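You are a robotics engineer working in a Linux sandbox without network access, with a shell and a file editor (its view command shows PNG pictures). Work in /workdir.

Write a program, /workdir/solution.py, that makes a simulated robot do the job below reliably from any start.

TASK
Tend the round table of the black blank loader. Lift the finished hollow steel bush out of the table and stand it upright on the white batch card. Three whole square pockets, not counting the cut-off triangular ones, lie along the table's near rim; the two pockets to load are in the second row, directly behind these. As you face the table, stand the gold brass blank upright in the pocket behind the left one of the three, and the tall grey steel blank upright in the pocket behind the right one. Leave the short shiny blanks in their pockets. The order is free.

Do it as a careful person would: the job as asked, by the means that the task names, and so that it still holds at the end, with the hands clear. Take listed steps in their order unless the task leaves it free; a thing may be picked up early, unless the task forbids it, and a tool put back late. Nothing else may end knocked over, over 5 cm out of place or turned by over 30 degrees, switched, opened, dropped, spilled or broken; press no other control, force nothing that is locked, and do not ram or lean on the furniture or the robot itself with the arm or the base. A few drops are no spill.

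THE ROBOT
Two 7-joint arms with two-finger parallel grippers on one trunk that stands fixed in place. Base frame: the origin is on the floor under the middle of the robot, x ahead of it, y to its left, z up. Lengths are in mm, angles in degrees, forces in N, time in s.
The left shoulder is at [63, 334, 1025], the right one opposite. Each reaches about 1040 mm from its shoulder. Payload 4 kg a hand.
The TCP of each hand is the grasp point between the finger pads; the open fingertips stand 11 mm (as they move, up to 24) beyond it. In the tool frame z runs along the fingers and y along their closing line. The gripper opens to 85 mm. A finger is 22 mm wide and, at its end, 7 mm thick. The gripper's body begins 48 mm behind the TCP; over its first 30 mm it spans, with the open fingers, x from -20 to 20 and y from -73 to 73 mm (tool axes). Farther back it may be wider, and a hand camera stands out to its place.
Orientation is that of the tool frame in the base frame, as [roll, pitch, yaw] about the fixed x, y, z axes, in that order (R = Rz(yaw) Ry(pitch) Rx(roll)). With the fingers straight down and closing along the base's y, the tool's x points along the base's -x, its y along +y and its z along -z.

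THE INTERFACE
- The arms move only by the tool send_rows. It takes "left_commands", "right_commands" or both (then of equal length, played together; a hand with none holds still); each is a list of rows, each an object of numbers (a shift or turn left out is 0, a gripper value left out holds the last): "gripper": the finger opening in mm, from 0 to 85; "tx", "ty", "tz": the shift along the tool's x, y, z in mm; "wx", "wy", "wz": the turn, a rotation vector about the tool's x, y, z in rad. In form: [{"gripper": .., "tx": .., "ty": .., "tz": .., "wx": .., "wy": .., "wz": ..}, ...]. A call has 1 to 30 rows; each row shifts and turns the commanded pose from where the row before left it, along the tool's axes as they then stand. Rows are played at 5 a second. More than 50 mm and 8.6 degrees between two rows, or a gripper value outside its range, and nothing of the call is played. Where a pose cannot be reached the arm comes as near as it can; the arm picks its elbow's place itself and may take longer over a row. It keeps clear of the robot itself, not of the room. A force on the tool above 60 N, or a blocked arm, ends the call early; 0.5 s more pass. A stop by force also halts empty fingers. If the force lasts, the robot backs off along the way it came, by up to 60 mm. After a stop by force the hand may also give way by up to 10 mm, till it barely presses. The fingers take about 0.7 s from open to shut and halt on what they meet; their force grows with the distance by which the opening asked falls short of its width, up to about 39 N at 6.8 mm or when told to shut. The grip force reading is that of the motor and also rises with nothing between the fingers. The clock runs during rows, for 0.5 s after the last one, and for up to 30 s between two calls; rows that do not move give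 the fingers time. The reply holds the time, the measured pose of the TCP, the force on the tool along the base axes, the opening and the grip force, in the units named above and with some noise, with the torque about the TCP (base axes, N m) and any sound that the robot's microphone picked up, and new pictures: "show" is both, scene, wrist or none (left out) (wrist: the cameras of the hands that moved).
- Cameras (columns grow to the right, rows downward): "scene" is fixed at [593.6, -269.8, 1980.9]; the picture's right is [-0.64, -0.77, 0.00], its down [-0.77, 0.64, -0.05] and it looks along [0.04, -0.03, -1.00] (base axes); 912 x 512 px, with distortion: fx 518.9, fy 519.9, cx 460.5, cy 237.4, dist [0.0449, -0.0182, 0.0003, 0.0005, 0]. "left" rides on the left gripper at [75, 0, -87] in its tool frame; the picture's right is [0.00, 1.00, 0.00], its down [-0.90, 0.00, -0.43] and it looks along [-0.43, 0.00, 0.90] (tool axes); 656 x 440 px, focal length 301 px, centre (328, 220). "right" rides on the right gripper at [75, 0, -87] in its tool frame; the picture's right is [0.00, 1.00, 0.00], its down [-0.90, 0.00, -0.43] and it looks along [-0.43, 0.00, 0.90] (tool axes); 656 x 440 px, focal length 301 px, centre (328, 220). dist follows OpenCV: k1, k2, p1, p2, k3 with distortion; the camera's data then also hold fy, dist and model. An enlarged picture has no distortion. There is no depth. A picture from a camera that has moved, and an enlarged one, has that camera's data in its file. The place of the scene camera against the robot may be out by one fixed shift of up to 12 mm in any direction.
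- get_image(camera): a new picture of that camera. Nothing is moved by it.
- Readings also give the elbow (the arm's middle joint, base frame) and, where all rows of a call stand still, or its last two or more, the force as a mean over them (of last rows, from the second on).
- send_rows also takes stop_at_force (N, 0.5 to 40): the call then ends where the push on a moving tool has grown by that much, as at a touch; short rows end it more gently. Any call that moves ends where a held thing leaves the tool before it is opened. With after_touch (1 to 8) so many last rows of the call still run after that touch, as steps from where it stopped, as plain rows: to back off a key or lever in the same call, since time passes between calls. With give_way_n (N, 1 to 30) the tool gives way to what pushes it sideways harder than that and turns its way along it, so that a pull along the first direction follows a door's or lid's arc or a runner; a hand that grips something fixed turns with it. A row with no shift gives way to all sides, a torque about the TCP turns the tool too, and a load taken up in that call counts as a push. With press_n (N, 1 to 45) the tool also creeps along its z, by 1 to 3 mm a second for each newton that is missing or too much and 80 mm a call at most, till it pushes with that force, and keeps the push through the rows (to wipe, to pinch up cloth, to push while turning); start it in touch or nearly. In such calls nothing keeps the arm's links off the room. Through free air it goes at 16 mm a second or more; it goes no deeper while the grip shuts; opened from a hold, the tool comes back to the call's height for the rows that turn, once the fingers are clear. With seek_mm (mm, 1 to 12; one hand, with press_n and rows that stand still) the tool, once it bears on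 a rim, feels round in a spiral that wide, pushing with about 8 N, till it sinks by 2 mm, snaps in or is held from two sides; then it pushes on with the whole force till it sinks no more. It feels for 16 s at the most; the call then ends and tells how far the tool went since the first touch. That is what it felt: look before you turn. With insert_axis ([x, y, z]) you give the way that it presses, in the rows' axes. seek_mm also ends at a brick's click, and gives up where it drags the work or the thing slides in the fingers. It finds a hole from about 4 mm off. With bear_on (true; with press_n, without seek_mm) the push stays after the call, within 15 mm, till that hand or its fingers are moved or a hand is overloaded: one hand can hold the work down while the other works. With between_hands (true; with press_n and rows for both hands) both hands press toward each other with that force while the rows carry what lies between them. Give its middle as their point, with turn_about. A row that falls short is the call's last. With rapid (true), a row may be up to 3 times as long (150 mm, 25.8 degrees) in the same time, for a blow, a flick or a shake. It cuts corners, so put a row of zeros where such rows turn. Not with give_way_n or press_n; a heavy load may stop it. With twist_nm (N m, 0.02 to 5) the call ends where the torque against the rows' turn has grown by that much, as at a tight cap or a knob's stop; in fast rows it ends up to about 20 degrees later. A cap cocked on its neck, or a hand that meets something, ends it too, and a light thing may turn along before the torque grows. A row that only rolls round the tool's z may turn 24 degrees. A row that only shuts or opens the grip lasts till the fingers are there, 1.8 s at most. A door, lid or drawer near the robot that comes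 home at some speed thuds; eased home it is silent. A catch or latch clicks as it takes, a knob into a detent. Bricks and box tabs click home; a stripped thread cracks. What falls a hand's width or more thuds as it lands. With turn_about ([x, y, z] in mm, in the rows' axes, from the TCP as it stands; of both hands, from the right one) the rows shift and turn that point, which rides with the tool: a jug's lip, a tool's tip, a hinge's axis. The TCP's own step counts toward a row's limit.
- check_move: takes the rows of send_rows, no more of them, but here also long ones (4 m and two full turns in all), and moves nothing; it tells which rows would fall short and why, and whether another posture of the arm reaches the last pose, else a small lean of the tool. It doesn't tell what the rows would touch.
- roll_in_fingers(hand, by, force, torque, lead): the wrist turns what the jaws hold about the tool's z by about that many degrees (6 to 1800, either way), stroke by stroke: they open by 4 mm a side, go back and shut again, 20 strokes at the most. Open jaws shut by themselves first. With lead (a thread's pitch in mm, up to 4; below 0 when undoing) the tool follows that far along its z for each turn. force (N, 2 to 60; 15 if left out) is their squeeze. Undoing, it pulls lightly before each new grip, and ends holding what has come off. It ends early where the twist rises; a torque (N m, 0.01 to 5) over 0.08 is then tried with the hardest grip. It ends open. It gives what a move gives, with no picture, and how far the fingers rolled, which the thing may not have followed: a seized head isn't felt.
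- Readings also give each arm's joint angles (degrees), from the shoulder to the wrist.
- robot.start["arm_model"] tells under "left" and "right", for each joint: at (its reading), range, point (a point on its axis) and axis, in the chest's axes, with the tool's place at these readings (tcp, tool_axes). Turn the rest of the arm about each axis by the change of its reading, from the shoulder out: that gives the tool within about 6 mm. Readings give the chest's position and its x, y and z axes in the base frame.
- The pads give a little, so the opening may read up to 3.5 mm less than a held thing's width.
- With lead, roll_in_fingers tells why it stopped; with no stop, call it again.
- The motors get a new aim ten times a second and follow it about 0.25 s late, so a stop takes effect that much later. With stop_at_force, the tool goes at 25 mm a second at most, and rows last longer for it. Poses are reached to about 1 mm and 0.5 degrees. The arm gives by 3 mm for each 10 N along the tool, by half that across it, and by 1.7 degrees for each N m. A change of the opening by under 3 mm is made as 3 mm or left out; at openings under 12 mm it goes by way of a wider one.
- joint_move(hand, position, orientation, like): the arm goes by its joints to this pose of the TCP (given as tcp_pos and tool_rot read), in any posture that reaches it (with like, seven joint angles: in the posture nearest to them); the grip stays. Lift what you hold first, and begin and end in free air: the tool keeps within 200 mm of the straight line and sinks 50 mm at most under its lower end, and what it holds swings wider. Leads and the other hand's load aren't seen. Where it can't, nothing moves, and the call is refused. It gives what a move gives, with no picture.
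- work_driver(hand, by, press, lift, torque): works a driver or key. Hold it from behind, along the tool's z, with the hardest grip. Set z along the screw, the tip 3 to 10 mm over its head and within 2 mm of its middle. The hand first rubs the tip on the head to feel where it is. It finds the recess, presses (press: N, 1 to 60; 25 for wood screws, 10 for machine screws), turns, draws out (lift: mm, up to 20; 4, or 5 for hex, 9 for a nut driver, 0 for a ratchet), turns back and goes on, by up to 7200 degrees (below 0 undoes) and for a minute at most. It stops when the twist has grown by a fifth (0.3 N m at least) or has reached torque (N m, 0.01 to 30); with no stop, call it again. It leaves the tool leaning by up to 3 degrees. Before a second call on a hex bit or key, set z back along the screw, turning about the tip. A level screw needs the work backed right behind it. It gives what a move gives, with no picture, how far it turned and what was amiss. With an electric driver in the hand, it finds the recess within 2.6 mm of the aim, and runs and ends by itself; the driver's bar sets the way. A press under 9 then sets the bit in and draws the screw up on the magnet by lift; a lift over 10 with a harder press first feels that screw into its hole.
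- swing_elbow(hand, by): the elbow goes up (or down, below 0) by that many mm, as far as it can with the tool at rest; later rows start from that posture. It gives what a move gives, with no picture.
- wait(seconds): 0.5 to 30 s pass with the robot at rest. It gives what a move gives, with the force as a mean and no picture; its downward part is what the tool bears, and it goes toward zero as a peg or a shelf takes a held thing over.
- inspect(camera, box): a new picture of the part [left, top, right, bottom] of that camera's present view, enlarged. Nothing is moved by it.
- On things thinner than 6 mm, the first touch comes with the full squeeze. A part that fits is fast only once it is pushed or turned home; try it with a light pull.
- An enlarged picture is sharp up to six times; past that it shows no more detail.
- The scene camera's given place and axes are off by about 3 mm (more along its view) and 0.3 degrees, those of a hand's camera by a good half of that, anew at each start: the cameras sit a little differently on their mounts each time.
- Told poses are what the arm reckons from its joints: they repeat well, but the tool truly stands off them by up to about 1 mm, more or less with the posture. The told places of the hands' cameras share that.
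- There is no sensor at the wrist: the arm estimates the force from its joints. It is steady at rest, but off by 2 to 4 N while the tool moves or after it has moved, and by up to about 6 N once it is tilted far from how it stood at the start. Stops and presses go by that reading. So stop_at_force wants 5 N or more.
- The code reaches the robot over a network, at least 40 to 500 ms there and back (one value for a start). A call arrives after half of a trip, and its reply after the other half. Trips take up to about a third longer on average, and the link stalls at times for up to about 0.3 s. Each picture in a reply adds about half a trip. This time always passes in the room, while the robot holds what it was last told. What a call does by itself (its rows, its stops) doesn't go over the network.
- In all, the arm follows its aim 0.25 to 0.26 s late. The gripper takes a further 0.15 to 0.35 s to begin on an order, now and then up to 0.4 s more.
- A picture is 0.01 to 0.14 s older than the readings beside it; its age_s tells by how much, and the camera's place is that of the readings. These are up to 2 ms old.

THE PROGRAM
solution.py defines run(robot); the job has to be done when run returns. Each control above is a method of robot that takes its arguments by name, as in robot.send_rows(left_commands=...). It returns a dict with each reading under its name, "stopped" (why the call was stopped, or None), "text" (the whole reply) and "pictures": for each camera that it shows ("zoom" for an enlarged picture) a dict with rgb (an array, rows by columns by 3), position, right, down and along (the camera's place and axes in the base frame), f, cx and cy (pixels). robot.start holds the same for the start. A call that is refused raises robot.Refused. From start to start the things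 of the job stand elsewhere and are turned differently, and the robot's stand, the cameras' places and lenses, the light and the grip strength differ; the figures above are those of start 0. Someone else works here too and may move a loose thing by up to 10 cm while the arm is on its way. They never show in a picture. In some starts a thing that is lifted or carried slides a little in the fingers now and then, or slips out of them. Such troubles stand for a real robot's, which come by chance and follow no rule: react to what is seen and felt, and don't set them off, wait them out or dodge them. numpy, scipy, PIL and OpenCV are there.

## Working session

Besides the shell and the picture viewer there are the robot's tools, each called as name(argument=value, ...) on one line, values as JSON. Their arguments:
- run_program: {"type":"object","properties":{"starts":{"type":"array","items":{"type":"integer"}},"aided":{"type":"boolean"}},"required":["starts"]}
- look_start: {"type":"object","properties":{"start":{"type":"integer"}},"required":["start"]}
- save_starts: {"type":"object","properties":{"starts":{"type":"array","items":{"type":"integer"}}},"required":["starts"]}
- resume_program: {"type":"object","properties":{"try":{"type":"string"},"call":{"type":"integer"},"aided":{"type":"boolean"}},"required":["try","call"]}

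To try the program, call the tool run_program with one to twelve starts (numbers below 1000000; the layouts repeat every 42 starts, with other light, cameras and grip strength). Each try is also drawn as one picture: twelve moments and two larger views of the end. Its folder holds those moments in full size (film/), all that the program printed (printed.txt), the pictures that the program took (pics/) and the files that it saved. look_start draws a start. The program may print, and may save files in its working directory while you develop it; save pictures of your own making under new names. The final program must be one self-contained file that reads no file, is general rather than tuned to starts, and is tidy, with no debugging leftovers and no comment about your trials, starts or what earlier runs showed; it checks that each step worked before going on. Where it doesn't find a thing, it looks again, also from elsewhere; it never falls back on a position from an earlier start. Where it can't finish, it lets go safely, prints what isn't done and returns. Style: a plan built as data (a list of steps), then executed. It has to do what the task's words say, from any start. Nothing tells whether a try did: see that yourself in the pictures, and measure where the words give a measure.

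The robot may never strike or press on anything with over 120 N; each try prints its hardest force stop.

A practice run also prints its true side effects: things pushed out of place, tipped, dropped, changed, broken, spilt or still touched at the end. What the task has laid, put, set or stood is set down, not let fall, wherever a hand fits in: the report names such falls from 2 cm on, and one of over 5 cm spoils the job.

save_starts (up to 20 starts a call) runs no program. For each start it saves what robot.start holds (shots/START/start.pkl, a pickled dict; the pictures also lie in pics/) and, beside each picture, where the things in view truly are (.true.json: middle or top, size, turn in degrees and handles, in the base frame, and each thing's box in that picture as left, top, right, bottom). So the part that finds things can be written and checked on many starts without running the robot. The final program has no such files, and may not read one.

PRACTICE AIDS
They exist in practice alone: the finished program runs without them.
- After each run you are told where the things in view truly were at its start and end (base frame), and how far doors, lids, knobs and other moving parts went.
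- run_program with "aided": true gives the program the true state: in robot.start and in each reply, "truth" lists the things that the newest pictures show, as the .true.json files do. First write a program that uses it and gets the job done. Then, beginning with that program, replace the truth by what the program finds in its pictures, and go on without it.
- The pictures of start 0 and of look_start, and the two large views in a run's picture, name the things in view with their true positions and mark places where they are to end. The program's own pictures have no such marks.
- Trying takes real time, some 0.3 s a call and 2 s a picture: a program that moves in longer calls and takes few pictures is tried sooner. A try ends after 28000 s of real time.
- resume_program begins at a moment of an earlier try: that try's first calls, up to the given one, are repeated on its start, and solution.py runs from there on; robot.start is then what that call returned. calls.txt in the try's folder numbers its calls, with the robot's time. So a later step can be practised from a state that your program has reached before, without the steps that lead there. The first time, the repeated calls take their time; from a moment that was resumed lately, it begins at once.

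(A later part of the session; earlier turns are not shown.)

```bash
cd /workdir && wc -l src/* && cat src/1_head.py src/2_vision.py
```

```text
  121 src/1_head.py
  387 src/2_vision.py
  331 src/3_plan.py
  551 src/4_job.py
   82 src/9_dev.py
 1472 total
"""Tend the blank loader: the bush goes onto the batch card, two blanks go into their pockets.

Lengths are in mm and angles in degrees. Once the loader is found, everything is reckoned in the
loader frame: its origin is on the floor of the middle pocket of the second row, x points level
into the loader, y to the left and z up. A part's pose is its foot, with z along its axis.
"""
from collections import namedtuple
from contextlib import suppress
from functools import lru_cache
from itertools import product

import cv2
import numpy as np
from scipy.ndimage import map_coordinates
from scipy.spatial.transform import Rotation

Part = namedtuple("Part", "name radius height bore flange gold")
STEEL = Part("steel blank", 20.0, 60.0, 0.0, 20.0, False)
BRASS = Part("brass blank", 15.0, 80.0, 0.0, 15.0, True)
BUSH = Part("bush", 16.0, 40.0, 10.3, 19.5, False)
CHAMFER, FLANGE_HEIGHT = 0.8, 7.0

# The loader's build. The round table slopes toward the robot; a grid plate with a pin on each
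# crossing stands over its floor. A level ledge runs in front of it, a curved guard round its sides.
POCKET_HEIGHT = 916.0
SLOPE = 15.0
PITCH, POCKET_HALF = 92.0, 29.0
PLATE_TOP, PIN_TOP, PIN_RADIUS = 18.0, 34.0, 7.0
RIM_CENTRE, RIM_OUTER, RIM_INNER = 414.0, 576.0, 531.0
LEDGE_TOP, LEDGE_FRONT, LEDGE_RIGHT, LEDGE_LEFT = -96.0, -255.0, -668.0, 859.0
GUARD_CENTRE, GUARD_RADIUS = 464.0, 686.0
POSTS, POST_RADIUS = ((-132.0, 338.0), (-5.0, -490.0)), 16.0
CARD_HALF, CARD_THICKNESS = np.array([63.5, 38.0]), 2.0
UP = np.array([0.0, 0.0, 1.0])


# ---------------------------------------------------------------- geometry

def unit(vectors):
    return vectors / np.maximum(np.linalg.norm(vectors, axis=-1, keepdims=True), 1e-9)


def turn(axes, degrees):
    return Rotation.from_euler(axes, degrees, degrees=True).as_matrix()


def frame(origin=(0.0, 0.0, 0.0), axes=np.eye(3)):
    pose = np.eye(4)
    pose[:3, :3], pose[:3, 3] = axes, origin
    return pose


def apply(pose, points):
    return np.asarray(points, float) @ pose[:3, :3].T + pose[:3, 3]


def inverse(pose):
    return frame(-pose[:3, :3].T @ pose[:3, 3], pose[:3, :3].T)


def angle_between(a, b):
    return np.degrees(np.arccos(np.clip(np.sum(unit(a) * unit(b), axis=-1), -1.0, 1.0)))


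def standing(foot, axis=UP):
    """The pose at this foot whose z is tipped the shortest way onto the axis."""
    tip = unit(np.cross(UP, axis)) * np.radians(angle_between(UP, axis))
    return frame(foot, Rotation.from_rotvec(tip).as_matrix())


def righted(pose, height):
    """The pose tipped upright the shortest way, with its foot at this height."""
    return frame((*pose[:2, 3], height), standing(pose[:3, 3], pose[:3, 2])[:3, :3].T @ pose[:3, :3])


def rotation_from(a, b):
    return Rotation.from_matrix(a[:3, :3].T @ b[:3, :3]).as_rotvec()


def blend(a, b, share):
    return frame(a[:3, 3] + share * (b - a)[:3, 3],
                 a[:3, :3] @ Rotation.from_rotvec(share * rotation_from(a, b)).as_matrix())


def apart(a, b, distance, angle):
    """How far two poses are apart, in units of the given distance or angle, whichever makes more."""
    return max(np.linalg.norm((b - a)[:3, 3]) / distance, np.degrees(np.linalg.norm(rotation_from(a, b))) / angle)


def between(a, b, distance, angle):
    """Evenly spaced poses from just after a up to b."""
    count = max(1, int(np.ceil(apart(a, b, distance, angle))))
    return [blend(a, b, (index + 1) / count) for index in range(count)]


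def lattice(*ranges):
    return np.stack(np.meshgrid(*ranges, indexing="ij"), -1).reshape(-1, len(ranges)).astype(float)


TABLE = frame(axes=turn("y", -SLOPE))
TABLE_UP = TABLE[:3, 2]


def on_table(points):
    """Loader coordinates as table coordinates: uphill, left, and height over the pockets' floor."""
    return np.asarray(points) @ TABLE[:3, :3]


def rim_distance(table_points):
    return np.hypot(table_points[..., 0] - RIM_CENTRE, table_points[..., 1])


def guard_distance(points):
    return np.hypot(points[..., 0] - GUARD_CENTRE, points[..., 1])


def off_grid(values):
    """Offset from the nearest pocket's middle."""
    return values - PITCH * np.round(values / PITCH)


# ---------------------------------------------------------------- vision

def alignment(edges, along):
    return edges[..., 0] * (along[..., 1] ** 2 - along[..., 0] ** 2) - edges[..., 1] * 2 * along[..., 0] * along[..., 1]


class View:
    """A picture with its camera, prepared for matching outlines whatever the light."""

    def __init__(self, picture, from_base, hidden=()):
        self.position = apply(from_base, picture["position"])
        self.axes = from_base[:3, :3] @ np.stack([picture[key] for key in ("right", "down", "along")], 1)
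        self.focal, self.centre = picture["f"], np.array([picture["cx"], picture["cy"]]) - 0.5
        self.colour = cv2.GaussianBlur(np.log(np.asarray(picture["rgb"], np.float32) + 20.0), (0, 0), 1.0)
        self.open = np.ones(self.colour.shape[:2], np.uint8)
        for corners in hidden:
            pixels, depth = self.project(corners)
            if depth.min() > 5.0:
                cv2.fillConvexPoly(self.open, cv2.convexHull(pixels.astype(np.int32)), 0)
        self.light = self.colour.mean(2)
        self.yellow = self.colour[..., :2].mean(2) - self.colour[..., 2]
        self.glare = self.colour[..., :2].min(2) > np.log(262.0)
        layers = np.dstack([self.light, 0.5 * self.yellow])
        gx, gy = (cv2.Scharr(layers, cv2.CV_32F, *order) / 32.0 for order in ((1, 0), (0, 1)))
        energy = (gx * gx + gy * gy).sum(2)
        scale = cv2.dilate(energy, np.ones((5, 5))) + 12.0 * np.percentile(energy, 25) + 1e-5
        # Each edge as a vector at twice its normal's angle, so that its sign plays no part.
        self.edges = np.dstack([(gx * gx - gy * gy).sum(2), (2 * gx * gy).sum(2)]) / scale[..., None]
        self.wide_edges = 1.6 * cv2.GaussianBlur(self.edges, (0, 0), 1.8)
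        self.shading = cv2.GaussianBlur(self.edges, (0, 0), 5.0)

    def project(self, points):
        local = (points - self.position) @ self.axes
        return self.centre + self.focal * local[..., :2] / np.maximum(local[..., 2:], 1.0), local[..., 2]

    def read(self, image, points):
        """The image's values at these points, and whether they are in sight."""
        pixels, depth = self.project(points)
        cells = np.rint(np.clip(pixels, 0, np.array(self.open.shape[::-1]) - 1)).astype(int)
        inside = (np.abs(cells - pixels).max(-1) < 0.6) & (depth > 1.0)
        return image[cells[..., 1], cells[..., 0]], inside & (self.open[cells[..., 1], cells[..., 0]] > 0)

    def direction(self, points, tangents):
        pixels = self.project(points)[0]
        return pixels, unit(self.project(points + 0.1 * tangents)[0] - pixels)

    def agreement(self, points, tangents, wide=False, offset=0.0):
        """For each point of an outline, from -1 to 1: whether an edge runs along it there."""
        pixels, along = self.direction(points, tangents)
        edge, seen = self.read(self.wide_edges, points)
        if not wide:
            cells = [pixels[..., 1] + offset * along[..., 0], pixels[..., 0] - offset * along[..., 1]]
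            edge = np.stack([map_coordinates(self.edges[..., k], cells, order=1) for k in (0, 1)], -1)
        return alignment(edge, along) * seen, np.linalg.norm(edge, axis=-1), seen

    def streaks(self, points, tangents):
        """From -1 to 1: whether the shading round each point runs along its tangent, as on a cylinder."""
        shading, seen = self.read(self.shading, points)
        return alignment(shading, self.direction(points, tangents)[1]) * seen

    def match(self, points, tangents, weights, wide=False):
        """A smooth score to fit outlines by."""
        return (self.agreement(points, tangents, wide)[0] * weights).sum(-1) / np.sum(weights, -1)

    def support(self, points, tangents, weights):
        """A strict score to believe outlines by: the share in sight that has a well-aligned edge."""
        found = False
        for offset in (-1.5, -0.5, 0.5, 1.5):
            aligned, strength, seen = self.agreement(points, tangents, offset=offset)
            found = found | ((aligned > 0.2) & (aligned > 0.9 * strength))
        return (found * weights).sum(-1) / np.maximum((seen * weights).sum(-1), 0.75 * np.sum(weights, -1))


def peaks(guesses, score, spacing, count):
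    """The guesses that score best, each at least the spacing from the better ones."""
    scores = np.concatenate([[]] + [score(guesses[first:first + 1000]) for first in range(0, len(guesses), 1000)])
    chosen = []
    while len(chosen) < count and len(guesses):
        chosen.append(guesses[np.argmax(scores)])
        distinct = (np.abs(guesses - chosen[-1]) > spacing).any(1)
        guesses, scores = guesses[distinct], scores[distinct]
    return chosen


def climb(score, guess, steps):
    """Pattern search for the nearest summit of a score; a step of 0 keeps that parameter."""
    moves = lattice(*[(0.0, -step, step) if step else (0.0,) for step in steps])
    size = 1.0
    for _ in range(40):
        scores = score(guess + size * moves)
        best = np.argmax(scores)
        guess = guess + size * moves[best]
        size *= 0.5 if best == 0 else 1.0
        if size < 0.1:
            break
    return scores[best], guess


def best_of(results):
    return max(results, key=lambda result: result[0], default=(0.0, None))


def table_outline():
    """Points and tangents of the near rim and of the pockets that it leaves whole or cuts off."""
    marks = []
    for row, column, side, shift in product(range(-1, 2), range(-3, 4), (-POCKET_HALF, POCKET_HALF), (-16, 0, 16)):
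        marks.append((row * PITCH + side, column * PITCH + shift, PLATE_TOP, 0, 1, 0))
        marks.append((row * PITCH + shift, column * PITCH + side, PLATE_TOP, 1, 0, 0))
    marks = [mark for mark in marks if rim_distance(np.array(mark)) < RIM_INNER - 3]
    for arc in np.radians(np.linspace(-36, 36, 110)):
        marks.append((RIM_CENTRE - RIM_OUTER * np.cos(arc), RIM_OUTER * np.sin(arc), PLATE_TOP,
                      np.sin(arc), np.cos(arc), 0))
    marks = np.array(marks)
    return apply(TABLE, marks[:, :3]), apply(TABLE, marks[:, 3:])


def turned_about_z(points, degrees):
    """The points once for each of the angles."""
    cos, sin = np.cos(np.radians(degrees))[:, None], np.sin(np.radians(degrees))[:, None]
    x, y, z = points.T
    return np.stack([cos * x - sin * y, sin * x + cos * y, z + 0 * cos], -1)


def find_loader(view, guess=None):
    """Score and (x, y, yaw) of the loader in a base-frame view; the rim tells the pockets apart."""
    points, tangents = table_outline()

    def score(places, wide=False, every=1):
        origins = np.c_[places[:, :2], np.full(len(places), POCKET_HEIGHT)]
        return view.match(origins[:, None] + turned_about_z(points[::every], places[:, 2]),
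                          turned_about_z(tangents[::every], places[:, 2]), np.ones(len(points[::every])), wide)

    guesses = [guess]
    if guess is None:
        x, y = view.position[:2]
        places = lattice(x + np.arange(150, 520, 7), y + np.arange(-280, 281, 7), np.arange(-12, 13, 2))
        guesses = peaks(places, lambda batch: score(batch, True, 3), (30, 30, 5), 8)
    guesses = [climb(lambda batch: score(batch, True), place, (3, 3, 1))[1] for place in guesses]
    return best_of(climb(score, place, (1, 1, 0.2)) for place in guesses)


def part_outline(part, middles, axes, eye):
    """Points, tangents and weights of the edges that the eye sees of a part in each of these poses."""
    height = np.sum((eye - middles) * axes, -1, keepdims=True)
    distance = np.linalg.norm(eye - middles, axis=-1, keepdims=True)
    outward = eye - middles - height * axes
    toward, across = unit(outward)[:, None], np.cross(axes, unit(outward))[:, None]
    limb = np.arccos(np.minimum(part.radius / np.maximum(np.linalg.norm(outward, axis=-1), 1e-6), 1.0))[:, None]
    middles, axes, half = middles[:, None], axes[:, None], part.height / 2
    pieces = []

    def ring(radius, level, count, near_side, weight):
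        arcs = np.linspace(-np.pi, np.pi, count, endpoint=False)
        cos, sin = np.cos(arcs)[:, None], np.sin(arcs)[:, None]
        facing = np.clip(2.5 * (height * np.trunc(level / (half - 1)) - half) / distance, 0, 1)
        seen = np.maximum(facing, near_side & (np.abs(arcs) < limb))
        pieces.append((middles + level * axes + radius * (cos * toward + sin * across),
                       cos * across - sin * toward, weight * seen))

    ring(part.radius - CHAMFER, half, 32, True, 0.8)
    ring(part.radius, half - CHAMFER, 16, True, 0.6)
    ring(part.flange - CHAMFER / 2, CHAMFER / 2 - half, 32, True, 0.6)
    if part.bore:
        ring(part.bore, half, 20, False, 1.0)
        ring(part.flange, FLANGE_HEIGHT - half, 20, True, 0.5)
    side_on = np.linalg.norm(outward, axis=-1, keepdims=True) / distance
    levels = np.linspace(-0.8 * half, 0.8 * half, 8)[:, None]
    for sign in (-1, 1):
        points = middles + levels * axes + part.radius * (np.cos(limb)[..., None] * toward
                                                          + sign * np.sin(limb)[..., None] * across)
        weight = side_on * (limb > 0) * np.full(len(levels), 0.4 * part.height / part.radius)
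        pieces.append((points, np.broadcast_to(axes, points.shape), weight))
    return [np.concatenate(piece, 1) for piece in zip(*pieces)]


def has_colour(view, part, middles, axes):
    """How much of a part in each of these poses has the part's hue; glare may be of any hue."""
    points = middles[:, None] + axes[:, None] * part.height * np.array([-0.3, 0.0, 0.25, 0.5])[:, None]
    yellow, seen = view.read(view.yellow, points)
    fits = np.maximum((yellow > 0.25) == part.gold, 0.6 * view.read(view.glare, points)[0])
    return (fits * seen).sum(1) / np.maximum(seen.sum(1), 1)


def part_score(view, part, middles, axes, wide=False):
    outline = part_outline(part, middles, axes, view.position)
    return view.match(*outline, wide) * np.minimum(1.0, 1.5 * has_colour(view, part, middles, axes))


def part_support(view, part, middles, axes):
    outline = part_outline(part, middles, axes, view.position)
    return view.support(*outline) * np.minimum(1.0, 1.5 * has_colour(view, part, middles, axes))


SURFACES = {"ledge": frame((0, 0, LEDGE_TOP)), "pocket": TABLE, "plate": TABLE @ frame((0, 0, PLATE_TOP))}


def on_ledge(spots):
    between_posts = (spots[:, 1] < POSTS[0][1]) & (spots[:, 1] > POSTS[1][1])
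    return ((spots[:, 0] > LEDGE_FRONT) & (spots[:, 1] > LEDGE_RIGHT) & (spots[:, 1] < LEDGE_LEFT)
            & (guard_distance(spots) > np.where(between_posts, GUARD_RADIUS - 90, GUARD_RADIUS + 10)))


def has_footing(part, surface, spots):
    if surface == "ledge":
        return on_ledge(spots)
    from_middle = np.abs(off_grid(spots[:, :2])).max(1)
    if surface == "plate":
        return (rim_distance(spots) < RIM_OUTER) & ((from_middle > POCKET_HALF - 4) | (rim_distance(spots) > RIM_INNER))
    return (from_middle < POCKET_HALF - part.radius + 5) & (rim_distance(spots) < RIM_INNER - part.radius + 5)


def spots_round(near, reach, step, surface, heights):
    """A lattice round a point, in a surface's own coordinates."""
    x, y, _ = apply(inverse(SURFACES[surface]), near)
    return lattice(np.arange(max(x - reach, LEDGE_FRONT), min(x + reach, 1.5 * PITCH), step),
                   np.arange(y - reach, y + reach, step), heights)


def pose_about(part, middle, axis):
    return standing(middle - axis * part.height / 2, axis)


def find_upright(view, part, near, reach, surfaces=tuple(SURFACES)):
    """Scores and poses of the best matches for a part that stands within reach of a point."""
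    results = []
    step = np.clip(np.linalg.norm(view.position - near) * 2.4 / view.focal, 1.2, 4.0)
    for surface in surfaces:
        def poses(spots, ground=SURFACES[surface]):
            return apply(ground, spots), np.tile(ground[:3, 2], (len(spots), 1))

        def score(spots, wide=False, poses=poses):
            return part_score(view, part, *poses(spots), wide)

        spots = spots_round(near, reach, step, surface, [part.height / 2])
        spots = spots[has_footing(part, surface, spots)]
        spots = spots[has_colour(view, part, *poses(spots)) > 0.2]
        for spot in peaks(spots, lambda batch: score(batch, True), 6, 5):
            value, spot = climb(score, spot, (step / 2, step / 2, 0))
            middles, axes = poses(spot[None])
            value = (value + 2 * part_support(view, part, middles, axes)[0]) / 3
            results.append((value, pose_about(part, middles[0], axes[0])))
    return results


def shading_score(view, part, middles, axes):
    """Whether streaks run along the side of a part in each of these poses, and end with it."""
    across = np.cross(axes, unit(view.position - middles))
    half = part.height / 2
    inside = lattice((-0.8, -0.3, 0.3, 0.8), np.linspace(4 - half, half - 4, 5))
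    aside, level = np.r_[inside, lattice((-1.25, 1.25), np.linspace(10 - half, half - 4, 4)),
                         lattice((-0.6, 0, 0.6), (-half - 5, half + 5))].T[..., None]
    bulge = np.sqrt(np.maximum(1 - aside ** 2, 0))
    outward = aside * unit(across)[:, None] + bulge * np.cross(unit(across), axes)[:, None]
    streaks = view.agreement(middles[:, None] + level * axes[:, None] + part.radius * outward, axes[:, None], True)[0]
    contrast = streaks[:, :len(inside)].mean(1) - np.maximum(streaks[:, len(inside):], 0).mean(1)
    return contrast * np.linalg.norm(across, axis=1)


def gap_to_table(part, middles, axes):
    """How far a part in each of these poses floats over the table; below 0, how far it sinks in."""
    across = unit(np.cross(axes, (0.0, 1.0, 0.01)))
    arc, level = lattice(np.radians(np.arange(0, 360, 36)), np.linspace(0, part.height, 7)).T[..., None]
    outward = np.cos(arc) * across[:, None] + np.sin(arc) * np.cross(axes, across)[:, None]
    hull = on_table(middles[:, None] + (level - part.height / 2) * axes[:, None]
                    + np.where(level < FLANGE_HEIGHT, part.flange, part.radius) * outward)
    from_wall = np.minimum(POCKET_HALF - np.abs(off_grid(hull[..., :2])).max(-1), RIM_INNER - rim_distance(hull))
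    from_plate = np.maximum.reduce([hull[..., 2] - PLATE_TOP, from_wall, rim_distance(hull) - RIM_OUTER])
    return np.minimum(from_plate, hull[..., 2]).min(1)


def tumbled_score(views, part, surface, middles, axes, wide=False):
    seen = np.mean([part_score(view, part, middles, axes, wide) + shading_score(view, part, middles, axes) / 2
                    for view in views], 0)
    return seen if surface == "ledge" else seen - np.maximum(np.abs(gap_to_table(part, middles, axes)) - 3, 0) / 50


def fit_tumbled(views, part, surface, middle, axis):
    """Score and pose of a tumbled part near a guess; its slant on the table takes more than one view."""
    level = unit(np.cross(UP, axis))
    can_slant = surface != "ledge" and len(views) > 1

    def poses(moves):
        return middle + moves[:, :3], unit(axis + moves[:, 3:] @ np.array([level, np.cross(axis, level)]))

    def score(moves, wide=False):
        return tumbled_score(views, part, surface, *poses(moves), wide)

    _, move = climb(lambda moves: score(moves, True), np.zeros(5), (2, 2, 2 * can_slant, 0.08, 0.08 * can_slant))
    near = (-3, -1.5, 0, 1.5, 3)
    moves = move + lattice(near, near, near, [0], np.linspace(-0.3, 0.3, 7) if can_slant else [0])
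    value, move = climb(score, moves[np.argmax(score(moves))], (0.7, 0.7, 0.7, 0.03, 0.03 * can_slant))
    middles, axes = poses(move[None] * (1, 1, can_slant, 1, 1))
    return value, pose_about(part, middles[0], axes[0])


def find_tumbled(views, part, near, reach, surfaces=("ledge", "pocket")):
    """Scores and poses of the best matches for a part that lies on the ledge, or is lodged anyhow on the table."""
    results = []
    for surface in surfaces:
        if surface == "ledge":
            spots = spots_round(near, reach, 4.0, surface, [(part.radius + part.flange) / 2])
            spots = spots[on_ledge(spots)]
            slants = [90 + np.degrees((part.flange - part.radius) / (part.height - FLANGE_HEIGHT))]
        else:
            spots = spots_round(near, reach, 4.5, surface, np.arange(PLATE_TOP, PLATE_TOP + part.height / 2 + 3, 6))
            spots = spots[rim_distance(spots) < RIM_OUTER]
            slants = (0.1, 18, 34, 48, 62, 76, 90)
        axes = np.array([turn("yz", (slant, heading))[:, 2] for slant in slants
                         for heading in np.arange(0, 360 if part.bore or slant < 90 else 180,
                                                  (10 if slant > 20 else 19) / np.sin(np.radians(slant)))])
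        end_on = axes[:, 2] > 0.9
        middles, axes = apply(SURFACES[surface], spots), axes @ SURFACES[surface][:3, :3].T
        middles = middles[has_colour(views[0], part, middles, 0 * middles) > 0.2]
        streaks = np.mean([view.streaks(middles[:, None], axes[None]) for view in views], 0)
        where, how = np.nonzero((streaks > 0.12) | end_on)
        guesses = peaks(np.c_[middles[where], axes[how]],
                        lambda batch: tumbled_score(views, part, surface, batch[:, :3], batch[:, 3:], True),
                        (6, 6, 8, 0.25, 0.25, 0.25), 8)
        results += [fit_tumbled(views, part, surface, guess[:3], guess[3:]) for guess in guesses]
    return results


def find_held(view, part, held, can_swing=True):
    """Score and pose of a part that was last at the given pose, in a tool-frame view.

    Between flat pads it slides along its axis most readily; it may also shift, and swing about the closing line.
    """
    closing = np.array([0.0, 1.0, 0.0])
    top, at_pads = apply(held, (0, 0, part.height)), inverse(held)[2, 3]
    sight = unit(top - view.position)
    ways = np.array([sight, np.cross(sight, closing), closing])
    usual = part_outline(part, middle_of(part, held)[None], held[None, :3, 2], view.position)[2].sum()

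    def poses(moves):
        """A move is the top's shift along the three ways, and a swing about the top."""
        axes = turn("y", moves[:, 3:]) @ held[:3, 2]
        return top + moves[:, :3] @ ways - axes * part.height / 2, axes

    def score(moves, wide=False):
        middles, axes = poses(moves)
        points, tangents, weights = part_outline(part, middles, axes, view.position)
        slip = apply(inverse(held), middles + axes * (at_pads - part.height / 2)) - (0, 0, at_pads)
        doubt = np.tanh(np.abs(np.c_[slip, moves[:, 3]]) / 4.0) @ (0.04, 0.04, 0.03, 0.08)
        return (view.match(points, tangents, weights, wide) - 0.1) * weights.sum(1) / usual - doubt

    reach = (np.arange(-12, part.height * 0.7, 2.0), np.arange(-part.height / 2, 17.0), [0]) if can_swing else (
        np.arange(-6, 7.0, 1.5), np.arange(-8, 8.1, 0.7), np.arange(-4.2, 4.3, 0.7))
    shifts = lattice(*reach) @ np.array([-held[:3, 2], held[:3, 0], closing]) @ np.linalg.inv(ways)
    moves = np.c_[shifts, np.zeros(len(shifts))]
    guesses = [np.zeros(4)] + peaks(moves, lambda batch: score(batch, True), (3, 2, 2, 1), 5)
    for guess in guesses[1:3] if can_swing else ():
        swings = guess + lattice([0], [0], [0], np.arange(-60, 61, 2))
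        guesses += peaks(swings, lambda batch: score(batch, True), (1, 1, 1, 8), 2)
    _, move = best_of(climb(score, guess, (2.0, 0.5, 0.4, 2.0 * can_swing)) for guess in guesses)
    middles, axes = poses(move[None])
    return (view.support(*part_outline(part, middles, axes, view.position))[0],
            frame(middles[0] - axes[0] * part.height / 2, turn("y", move[3]) @ held[:3, :3]))


def find_card(view):
    """Score and pose of the white card, from the step in brightness along its border."""
    marks = [(x, side * CARD_HALF[1], 0, 0, side, 0) for x in np.linspace(-58, 58, 12) for side in (-1, 1)]
    marks += [(side * CARD_HALF[0], y, 0, side, 0, 0) for y in np.linspace(-33, 33, 8) for side in (-1, 1)]
    border, outward = np.split(np.array(marks, float), 2, axis=1)
    level = LEDGE_TOP + CARD_THICKNESS

    def score(places, width):
        origins = np.c_[places[:, :2], np.full(len(places), level)][:, None]
        inner, inner_seen = view.read(view.light, origins + turned_about_z(border - width * outward, places[:, 2]))
        outer, outer_seen = view.read(view.light, origins + turned_about_z(border + width * outward, places[:, 2]))
        return (np.tanh((inner - outer) / 0.4) * (inner_seen & outer_seen)).mean(1)

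    spots = lattice(np.arange(LEDGE_FRONT + 10, 100, 6), np.arange(LEDGE_RIGHT, LEDGE_LEFT, 6), [level])
    spots = spots[on_ledge(spots)]
    light, seen = view.read(view.light, spots[:, None] + lattice((-25, 0, 25), (-25, 0, 25), [0]))
    if not seen.any():
        return 0.0, None
    spots = spots[((light > np.median(light[seen]) + 0.35) & seen).sum(1) >= 3]
    places = (spots[:, None] * (1, 1, 0) + lattice([0], [0], np.arange(0, 180, 9))).reshape(-1, 3)
    if not len(places):
        return 0.0, None
    guesses = peaks(places, lambda batch: score(batch, 7), 20, 4)
    value, place = best_of(climb(lambda batch: (score(batch, 2) + score(batch, 5)) / 2, guess, (3, 3, 3))
                           for guess in guesses)
    return value, frame((place[0], place[1], level), turn("z", place[2]))
```

```bash
cd /workdir && cat src/3_plan.py
```

```text
# ---------------------------------------------------------------- planning

SHOULDERS = {"left": (60.0, 333.0, 1025.0), "right": (60.0, -333.0, 1025.0)}
UPPER_ARM, FOREARM, WRIST_TO_TCP = 421.0, 314.0, 310.0
LEAST_SPAN, MOST_SPAN = 256.0, 650.0    # from shoulder to wrist
LANE = -203.0           # parts travel along this line of the ledge
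HOVER = 10.0            # this high over it
SKIM = PLATE_TOP + 8    # and this high over the pockets' floor
CLEARANCE = 2.0         # least room round the hand
RUN_IN = 42.0           # how far the open hand goes straight along its fingers
SPINS = np.arange(-180.0, 180.0, 5.0)

# A stage is a straight stretch of a part's way; it ends with a look at the part in the fingers.
Stage = namedtuple("Stage", "poses pace touch")
Transfer = namedtuple("Transfer", "cost held stages reach")
# How an arm reaches out: with its wrist bent "up" from the forearm or "down".
Reach = namedtuple("Reach", "side shoulder wrist")


def tool_pose(position, heading, lean):
    """Fingers down, then leaned forward toward the heading, with the camera on top."""
    return frame(position, turn("z", heading) @ turn("y", -lean) @ np.diag([1.0, -1.0, -1.0]))


def opening(part):
    return 2 * part.radius + 20.0


def hand_boxes(gap):
    """The hand as boxes in the tool frame: ranges of x, y and z, and how finely to sample them."""
    tip = np.sqrt(57.2 ** 2 - (gap / 2 - 5.2) ** 2) - 32.3
    finger = [(11, 0, 8, 0, 16, 8), (11, 0, 15, 16, 38, 11), (19, 2, 32, 38, 72, 13)]
    boxes = [((-half, half), (side * (gap / 2 + inner), side * (gap / 2 + outer)), (tip - back, tip - front), grain)
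             for side in (-1, 1) for half, inner, outer, front, back, grain in finger]
    return boxes + [((-20, 20), (-70, 70), (-100, -48), 14), ((-38, 38), (-22, 22), (-200, -85), 26),
                    ((-22, 22), (-38, 38), (-200, -85), 26), ((-60, -38), (-22, 22), (-122, -80), 15),
                    ((60, 98), (-23, 23), (-118, -78), 24), ((38, 78), (-46, 46), (-180, -125), 30),
                    ((-45, 45), (-45, 45), (-355, -200), 32)]


@lru_cache(None)
def hand_points(gap):
    return np.concatenate([lattice(*[np.linspace(a, b, int(np.ceil(abs(b - a) / grain)) + 1) for a, b in spans])
                           for *spans, grain in hand_boxes(gap)])


def distance_to_part(points, part, pose, radius):
    local = apply(inverse(pose), points)
    return np.maximum(np.hypot(local[..., 0], local[..., 1]) - radius,
                      np.abs(local[..., 2] - part.height / 2) - part.height / 2)


def room_at(points, others):
    """Room from points to the loader and to other parts, with allowances for all but the flat faces."""
    x, y, z = np.moveaxis(points, -1, 0)
    table = on_table(points)
    from_pin = off_grid(table[..., :2] + PITCH / 2)
    has_pin = (table[..., 0] > -PITCH) & (rim_distance(table[..., :2] - from_pin) < RIM_OUTER - 18)
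    pin = np.maximum(table[..., 2] - PIN_TOP, np.hypot(from_pin[..., 0], from_pin[..., 1]) - PIN_RADIUS - 3) - 1
    rooms = [np.maximum(z - LEDGE_TOP, LEDGE_FRONT - 5 - x),
             np.maximum(table[..., 2] - PLATE_TOP, rim_distance(table) - RIM_OUTER - 5),
             np.where(has_pin, pin, np.inf),
             np.where((y > POSTS[0][1]) | (y < POSTS[1][1]), GUARD_RADIUS, np.inf)]
    rooms[-1] = np.abs(guard_distance(points) - rooms[-1]) - 14
    rooms += [np.hypot(x - post_x, y - post_y) - POST_RADIUS - 10 for post_x, post_y in POSTS]
    rooms += [distance_to_part(points, part, pose, part.flange) - 5 for part, pose in others.items()]
    return np.minimum.reduce(rooms)


def hand_room(tools, gap, others):
    tools = np.asarray(tools)
    points = hand_points(round(gap)) @ tools[:, :3, :3].transpose(0, 2, 1) + tools[:, None, :3, 3]
    return room_at(points, others).min(1)


def forearms(tools, shoulder):
    """With the elbow at its highest: the wrists, the forearms' directions, and the level normals to their left."""
    wrists = tools[:, :3, 3] - WRIST_TO_TCP * tools[:, :3, 2]
    span, out = np.linalg.norm(wrists - shoulder, axis=1, keepdims=True), unit(wrists - shoulder)
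    left = unit(np.cross(UP, out))
    drop = np.arccos(np.clip((FOREARM ** 2 + span ** 2 - UPPER_ARM ** 2) / (2 * FOREARM * span), -1, 1))
    return wrists, out * np.cos(drop) - np.cross(out, left) * np.sin(drop), left


def strain(tools, reach):
    """How near each tool pose takes the arm to its joints' limits or to a straight wrist; infinite beyond them."""
    def bearing(vectors, zero, quarter):
        return np.degrees(np.arctan2(np.sum(vectors * quarter, 1), np.sum(vectors * zero, 1)))

    wrists, forearm, left = forearms(tools, reach.shoulder)
    span, pointing = np.linalg.norm(wrists - reach.shoulder, axis=1), tools[:, :3, 2]
    hinge = unit(np.cross(forearm, pointing)) * (1 if reach.wrist == "down" else -1)
    bend, twist = angle_between(forearm, pointing), bearing(hinge, left, np.cross(forearm, left))
    roll = (bearing(-tools[:, :3, 1], hinge, np.cross(pointing, hinge)) + twist + 180) % 360 - 180 - twist
    cost = (np.exp((300 - span) / 20) + np.exp((span - 620) / 25) + np.exp((bend - 95) / 8) + np.exp((15 - bend) / 8)
            + (twist / 120) ** 4 + (roll / 130) ** 4 + np.sum(pointing * left, 1) ** 2 / 2)
    possible = ((span > LEAST_SPAN) & (span < MOST_SPAN) & (bend > 6) & (bend < 108) & (np.abs(twist) < 160)
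                & (np.abs(roll) < 162) & (wrists[:, 0] > reach.shoulder[0] + 100))
    return np.where(possible, cost, np.inf)


def backed_off(tool, distance):
    return tool @ frame((0, 0, -distance))


def stand_off(tool):
    """Where the hand looks from before and after a grasp; its fingers are higher than any part there."""
    return frame((0, 0, 35)) @ backed_off(tool, 75)


def over_table(pose):
    table = on_table(pose[:3, 3])
    return rim_distance(table) < RIM_OUTER + 10 and table[2] > -10


def in_pocket(pose):
    return over_table(pose) and on_table(pose[:3, 3])[2] < PLATE_TOP - 4


def slant_of(pose):
    return angle_between(pose[:3, 2], TABLE_UP if over_table(pose) else UP)


def has_fallen(pose):
    return slant_of(pose) > 20


def middle_of(part, pose):
    return apply(pose, (0, 0, part.height / 2))


def off_card(card, point):
    return np.max(np.abs(apply(inverse(card), point)[:2]) - CARD_HALF)


def off_pocket(column, point):
    return np.max(np.abs(on_table(point)[:2] - (0, column))) - POCKET_HALF


def table_pose(uphill, left, height):
    return TABLE @ frame((uphill, left, height))


def track(part, column):
    """Poses from high over the lane to a column's second pocket.

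    The part crosses the rim upright, then keeps low over the bar to the column's left and rounds the pin there.
    """
    bar, berth = column + PITCH / 2, PIN_RADIUS + part.flange + 8
    edge = RIM_CENTRE - np.sqrt(RIM_OUTER ** 2 - bar ** 2)
    x, _, z = table_pose(edge + 8, bar, PLATE_TOP)[:3, 3] + (0, 0, part.flange * np.tan(np.radians(SLOPE)) + 7)
    bend = [(-PITCH / 2 - berth * np.cos(arc), bar - berth * np.sin(arc)) for arc in np.linspace(0, np.pi / 2, 5)]
    spots = [(edge + 24, bar)] + bend + [(-PITCH / 4, column), (0, column)]
    return [frame((LANE, bar, z)), frame((x, bar, z))] + [table_pose(*spot, SKIM) for spot in spots]


def in_pairs(poses):
    return [Stage(poses[first:first + 2], 9, None) for first in range(0, len(poses), 2)]


def way_up(part, start):
    """Stages that free a part from where it rests, and turn it upright if it lies."""
    if has_fallen(start):
        middle = middle_of(part, start)
        to_foot = frame((0, 0, -part.height / 2))
        aside = np.array([0 if over_table(start) else min(0, LANE - 15 - middle[0]), 0, 8])
        raised = frame(middle + aside + (0, 0, part.height / 2 + (17 if over_table(start) else -3)), start[:3, :3])
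        return [Stage([frame((0, 0, 8)) @ start, frame(aside) @ start, raised @ to_foot], 8, None),
                Stage([pose @ to_foot for pose in between(raised, frame(raised[:3, 3]), 20, 8)], 15, None)]
    foot = on_table(start[:3, 3])
    if not in_pocket(start):
        return [Stage([table_pose(*foot[:2], max(foot[2], SKIM))], 6, None)] if over_table(start) else []
    centre = foot[:2] - off_grid(foot[:2])
    centre[0] += max(0.0, rim_distance(centre) + POCKET_HALF - RIM_INNER) / 2
    # A flange may reach under the plate, so the part goes to the pocket's middle first.
    return [Stage([table_pose(*foot[:2], 2), table_pose(*centre, 3)], 3, None),
            Stage([table_pose(*centre, SKIM)], 5, 14)]


def way_along_ledge(part, start, end, others, card):
    """Stages along the lane: low over the ledge, and over anything in the way."""
    corners = [start, end]
    sense = np.sign(end[1] - start[1])
    slants = [abs(point[0] - LANE) for point in corners]
    if abs(end[1] - start[1]) > sum(slants):
        corners[1:1] = [(LANE, start[1] + sense * slants[0]), (LANE, end[1] - sense * slants[1])]
    corners = np.array(corners)
    run = np.r_[0, np.cumsum(np.linalg.norm(np.diff(corners, axis=0), axis=1))]
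    marks = np.linspace(0, run[-1], int(np.ceil(run[-1] / 7.5)) + 1)
    spots = np.c_[np.interp(marks, run, corners[:, 0]), np.interp(marks, run, corners[:, 1]),
                  np.full(len(marks), LEDGE_TOP + HOVER)]
    for other, pose in others.items():
        middle = middle_of(other, pose)
        extent = other.height / 2 if has_fallen(pose) else other.flange
        distance = np.linalg.norm(spots[:, :2] - middle[:2], axis=1)
        close = distance < min(extent + part.flange + 20, distance[0] - 2, distance[-1] - 2)
        if close.any() and not over_table(pose):
            close = np.convolve(close, np.ones(7))[3:-3] > 0
            spots[close, 2] = np.maximum(spots[close, 2], 2 * middle[2] - LEDGE_TOP + 15)
    # A part that slides down would drag the card along, so stages are short there and do not end over its edge.
    overlap = part.flange - np.array([off_card(card, spot) for spot in spots])
    length = np.cumsum(np.where(overlap > -4, 3, 1))
    stages, last = [Stage([frame(spots[0])], 16, None)], 0
    while last < len(spots) - 1:
        stops = np.flatnonzero(length <= length[last] + 12)[last + 1:]
        stop = max(stops, key=lambda index: (not -4 < overlap[index] < 12, index))
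        stages.append(Stage([frame(spot) for spot in spots[stop:last:-2][::-1]], 18, None))
        last = stop
    return stages


def way(part, start, goal, others, card):
    """The stages from where a part is to just over its goal."""
    def column_of(pose):
        return PITCH * np.round((pose[1, 3] - PITCH / 4) / PITCH)

    stages = way_up(part, start)
    here = stages[-1].poses[-1] if stages else start
    if over_table(here):
        poses = track(part, column_of(here))
        nearest = np.argmin([np.linalg.norm((pose - here)[:3, 3]) for pose in poses])
        if over_table(goal) and column_of(goal) == column_of(here):
            return stages + in_pairs(poses[nearest:])
        here = poses[0]
        stages += in_pairs(poses[nearest:0:-1]) + [Stage([here, frame((*here[:2, 3], LEDGE_TOP + 20))], 18, None)]
    if not over_table(goal):
        return stages + way_along_ledge(part, here[:2, 3], goal[:2, 3], others, card)
    top, *poses = track(part, column_of(goal))
    return (stages + way_along_ledge(part, here[:2, 3], top[:2, 3], others, card) + [Stage([top], 20, None)]
            + in_pairs(poses))


def choose_spins(part, held, start, stages, goal, reach, others, holding=None):
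    """Turn each pose of a way about the part's axis so that the hand is clear and the arm at ease."""
    dense, last = [], start
    for stage in stages:
        dense.append([])
        for pose in stage.poses:
            dense[-1] += between(last, pose, 45, 15)
            last = pose
    poses = [start] + sum(dense, []) + [goal]
    spins = np.array([frame(axes=turn("z", spin)) for spin in SPINS])
    change = np.abs((SPINS[:, None] - SPINS + 180) % 360 - 180)
    totals, sources = np.zeros(len(SPINS)), []
    for index, pose in enumerate(poses):
        at_rest = index == len(poses) - 1 or (index == 0 and holding is None)
        most = 0 if index in (0, len(poses) - 1) or (index == 1 and holding is None) else 20
        options = totals + np.where(change <= most, (change / 12) ** 2, np.inf)
        sources.append(options.argmin(1))
        tools = pose @ spins @ inverse(held)
        totals = options.min(1) + (2 * strain(tools, reach) + strain(stand_off(tools), reach)
                                   if at_rest else strain(tools, reach) * 10 / len(poses))
        if index == 0 and holding is not None:
            totals += (angle_between(tools[:, :3, 1], holding[:3, 1]) / 6) ** 2
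            continue
        live = np.flatnonzero(totals < totals.min() + 25)
        if not len(live):
            return None
        room = np.full(len(SPINS), -1.0)
        if at_rest:
            run_in = [backed_off(tools[live], back) for back in (0, 12, 25, RUN_IN)] + [stand_off(tools[live])]
            room[live] = np.min([hand_room(stop, opening(part), others) for stop in run_in], 0)
        else:
            room[live] = hand_room(tools[live], 2 * part.radius, others)
        totals += np.where(room >= CLEARANCE, 2 * np.exp(-np.abs(room) / 5), np.inf)
    if not np.isfinite(totals.min()):
        return None
    chosen = [totals.argmin()]
    for source in sources[:0:-1]:
        chosen.append(source[chosen[-1]])
    spun = iter([pose @ spins[index] for pose, index in zip(poses, chosen[::-1])])
    first = Stage([next(spun)], 5, None)
    middle = [stage._replace(poses=[next(spun) for _ in group]) for stage, group in zip(stages, dense)]
    return Transfer(totals.min(), held, [first] + middle + [Stage([next(spun)], 3, None)], reach)


def grips(part, start, goal):
    """Groups of ways to hold a part, the surest first: as deep as the fingertips' room allows.

    The fingers lean from the part's axis with the camera on top; at a lean below 0 it is underneath.
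    """
    def held(lean, height, set_back):
        return inverse(tool_pose((-set_back * np.sign(lean), 0, height), 0, lean))

    def tip_depth(lean):
        return 24 * abs(np.cos(np.radians(lean))) + 11 * abs(np.sin(np.radians(lean)))

    if has_fallen(start):
        for room, leans in product((5, 9), ((75, -60, 60, -45), (88, -75, 45, -30))):
            yield [held(lean, part.height * (1 - abs(lean) / 200), tip_depth(90 - lean) + room - part.radius)
                   for lean in leans]
        return
    floor = PLATE_TOP if in_pocket(start) or in_pocket(goal) else part.height / 8
    for leans, extra in (((56, 63), 3), ((35, 48, 60), 7), ((15, 30, 45, 60), 15)):
        heights = [floor + extra + tip_depth(lean) for lean in leans]
        yield [held(lean, height, 6) for lean, height in zip(leans, heights) if height < part.height + 12]


def plan_transfer(part, start, goal, shoulder, side, others, card):
    """The best grip and way to bring a part to its goal with one hand, or None."""
    starts = [start]
    if has_fallen(start) and not part.bore:
        starts.append(standing(apply(start, (0, 0, part.height)), -start[:3, 2]))
    for rank, group in enumerate(grips(part, start, goal)):
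        wrists = ("up", "down") if rank or has_fallen(start) else ("up",)
        plans = [choose_spins(part, held, pose, way(part, pose, goal, others, card), goal,
                              Reach(side, shoulder, wrist), others)
                 for pose, held, wrist in product(starts, group, wrists)]
        if any(plans):
            best = min(filter(None, plans), key=lambda plan: plan.cost)
            return best._replace(cost=best.cost + 5 * rank)
    return None


def free_way(start, end, gap, shoulder, others):
    """Poses by which an empty hand gets from start to end with the most room, also from its own shoulder."""
    def raised(pose, x, z):
        return frame((min(pose[0, 3], x), pose[1, 3], max(pose[2, 3], z)), pose[:3, :3])

    def room(corners):
        poses = np.array([pose for a, b in zip([start] + corners, corners) for pose in between(a, b, 20, 8)])
        from_ends = np.min([np.linalg.norm((poses - stop)[:, :3, 3], axis=1) for stop in (start, end)], 0)
        span = np.linalg.norm(forearms(poses, shoulder)[0] - shoulder, axis=1)
        return min(0.0, np.min(hand_room(poses, gap, others) - np.minimum(0.3 * from_ends, 25)),
                   (span.min() - LEAST_SPAN) / 3)

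    ways = [[end]] + [[raised(start, x, z), raised(end, x, z), end] for z in (40, 110) for x in (0, -240, -310)]
    ways.append([raised(start, 500, 110), raised(start, -310, 110), raised(end, -310, 110), raised(end, 500, 110), end])
    return max(ways, key=room)
```

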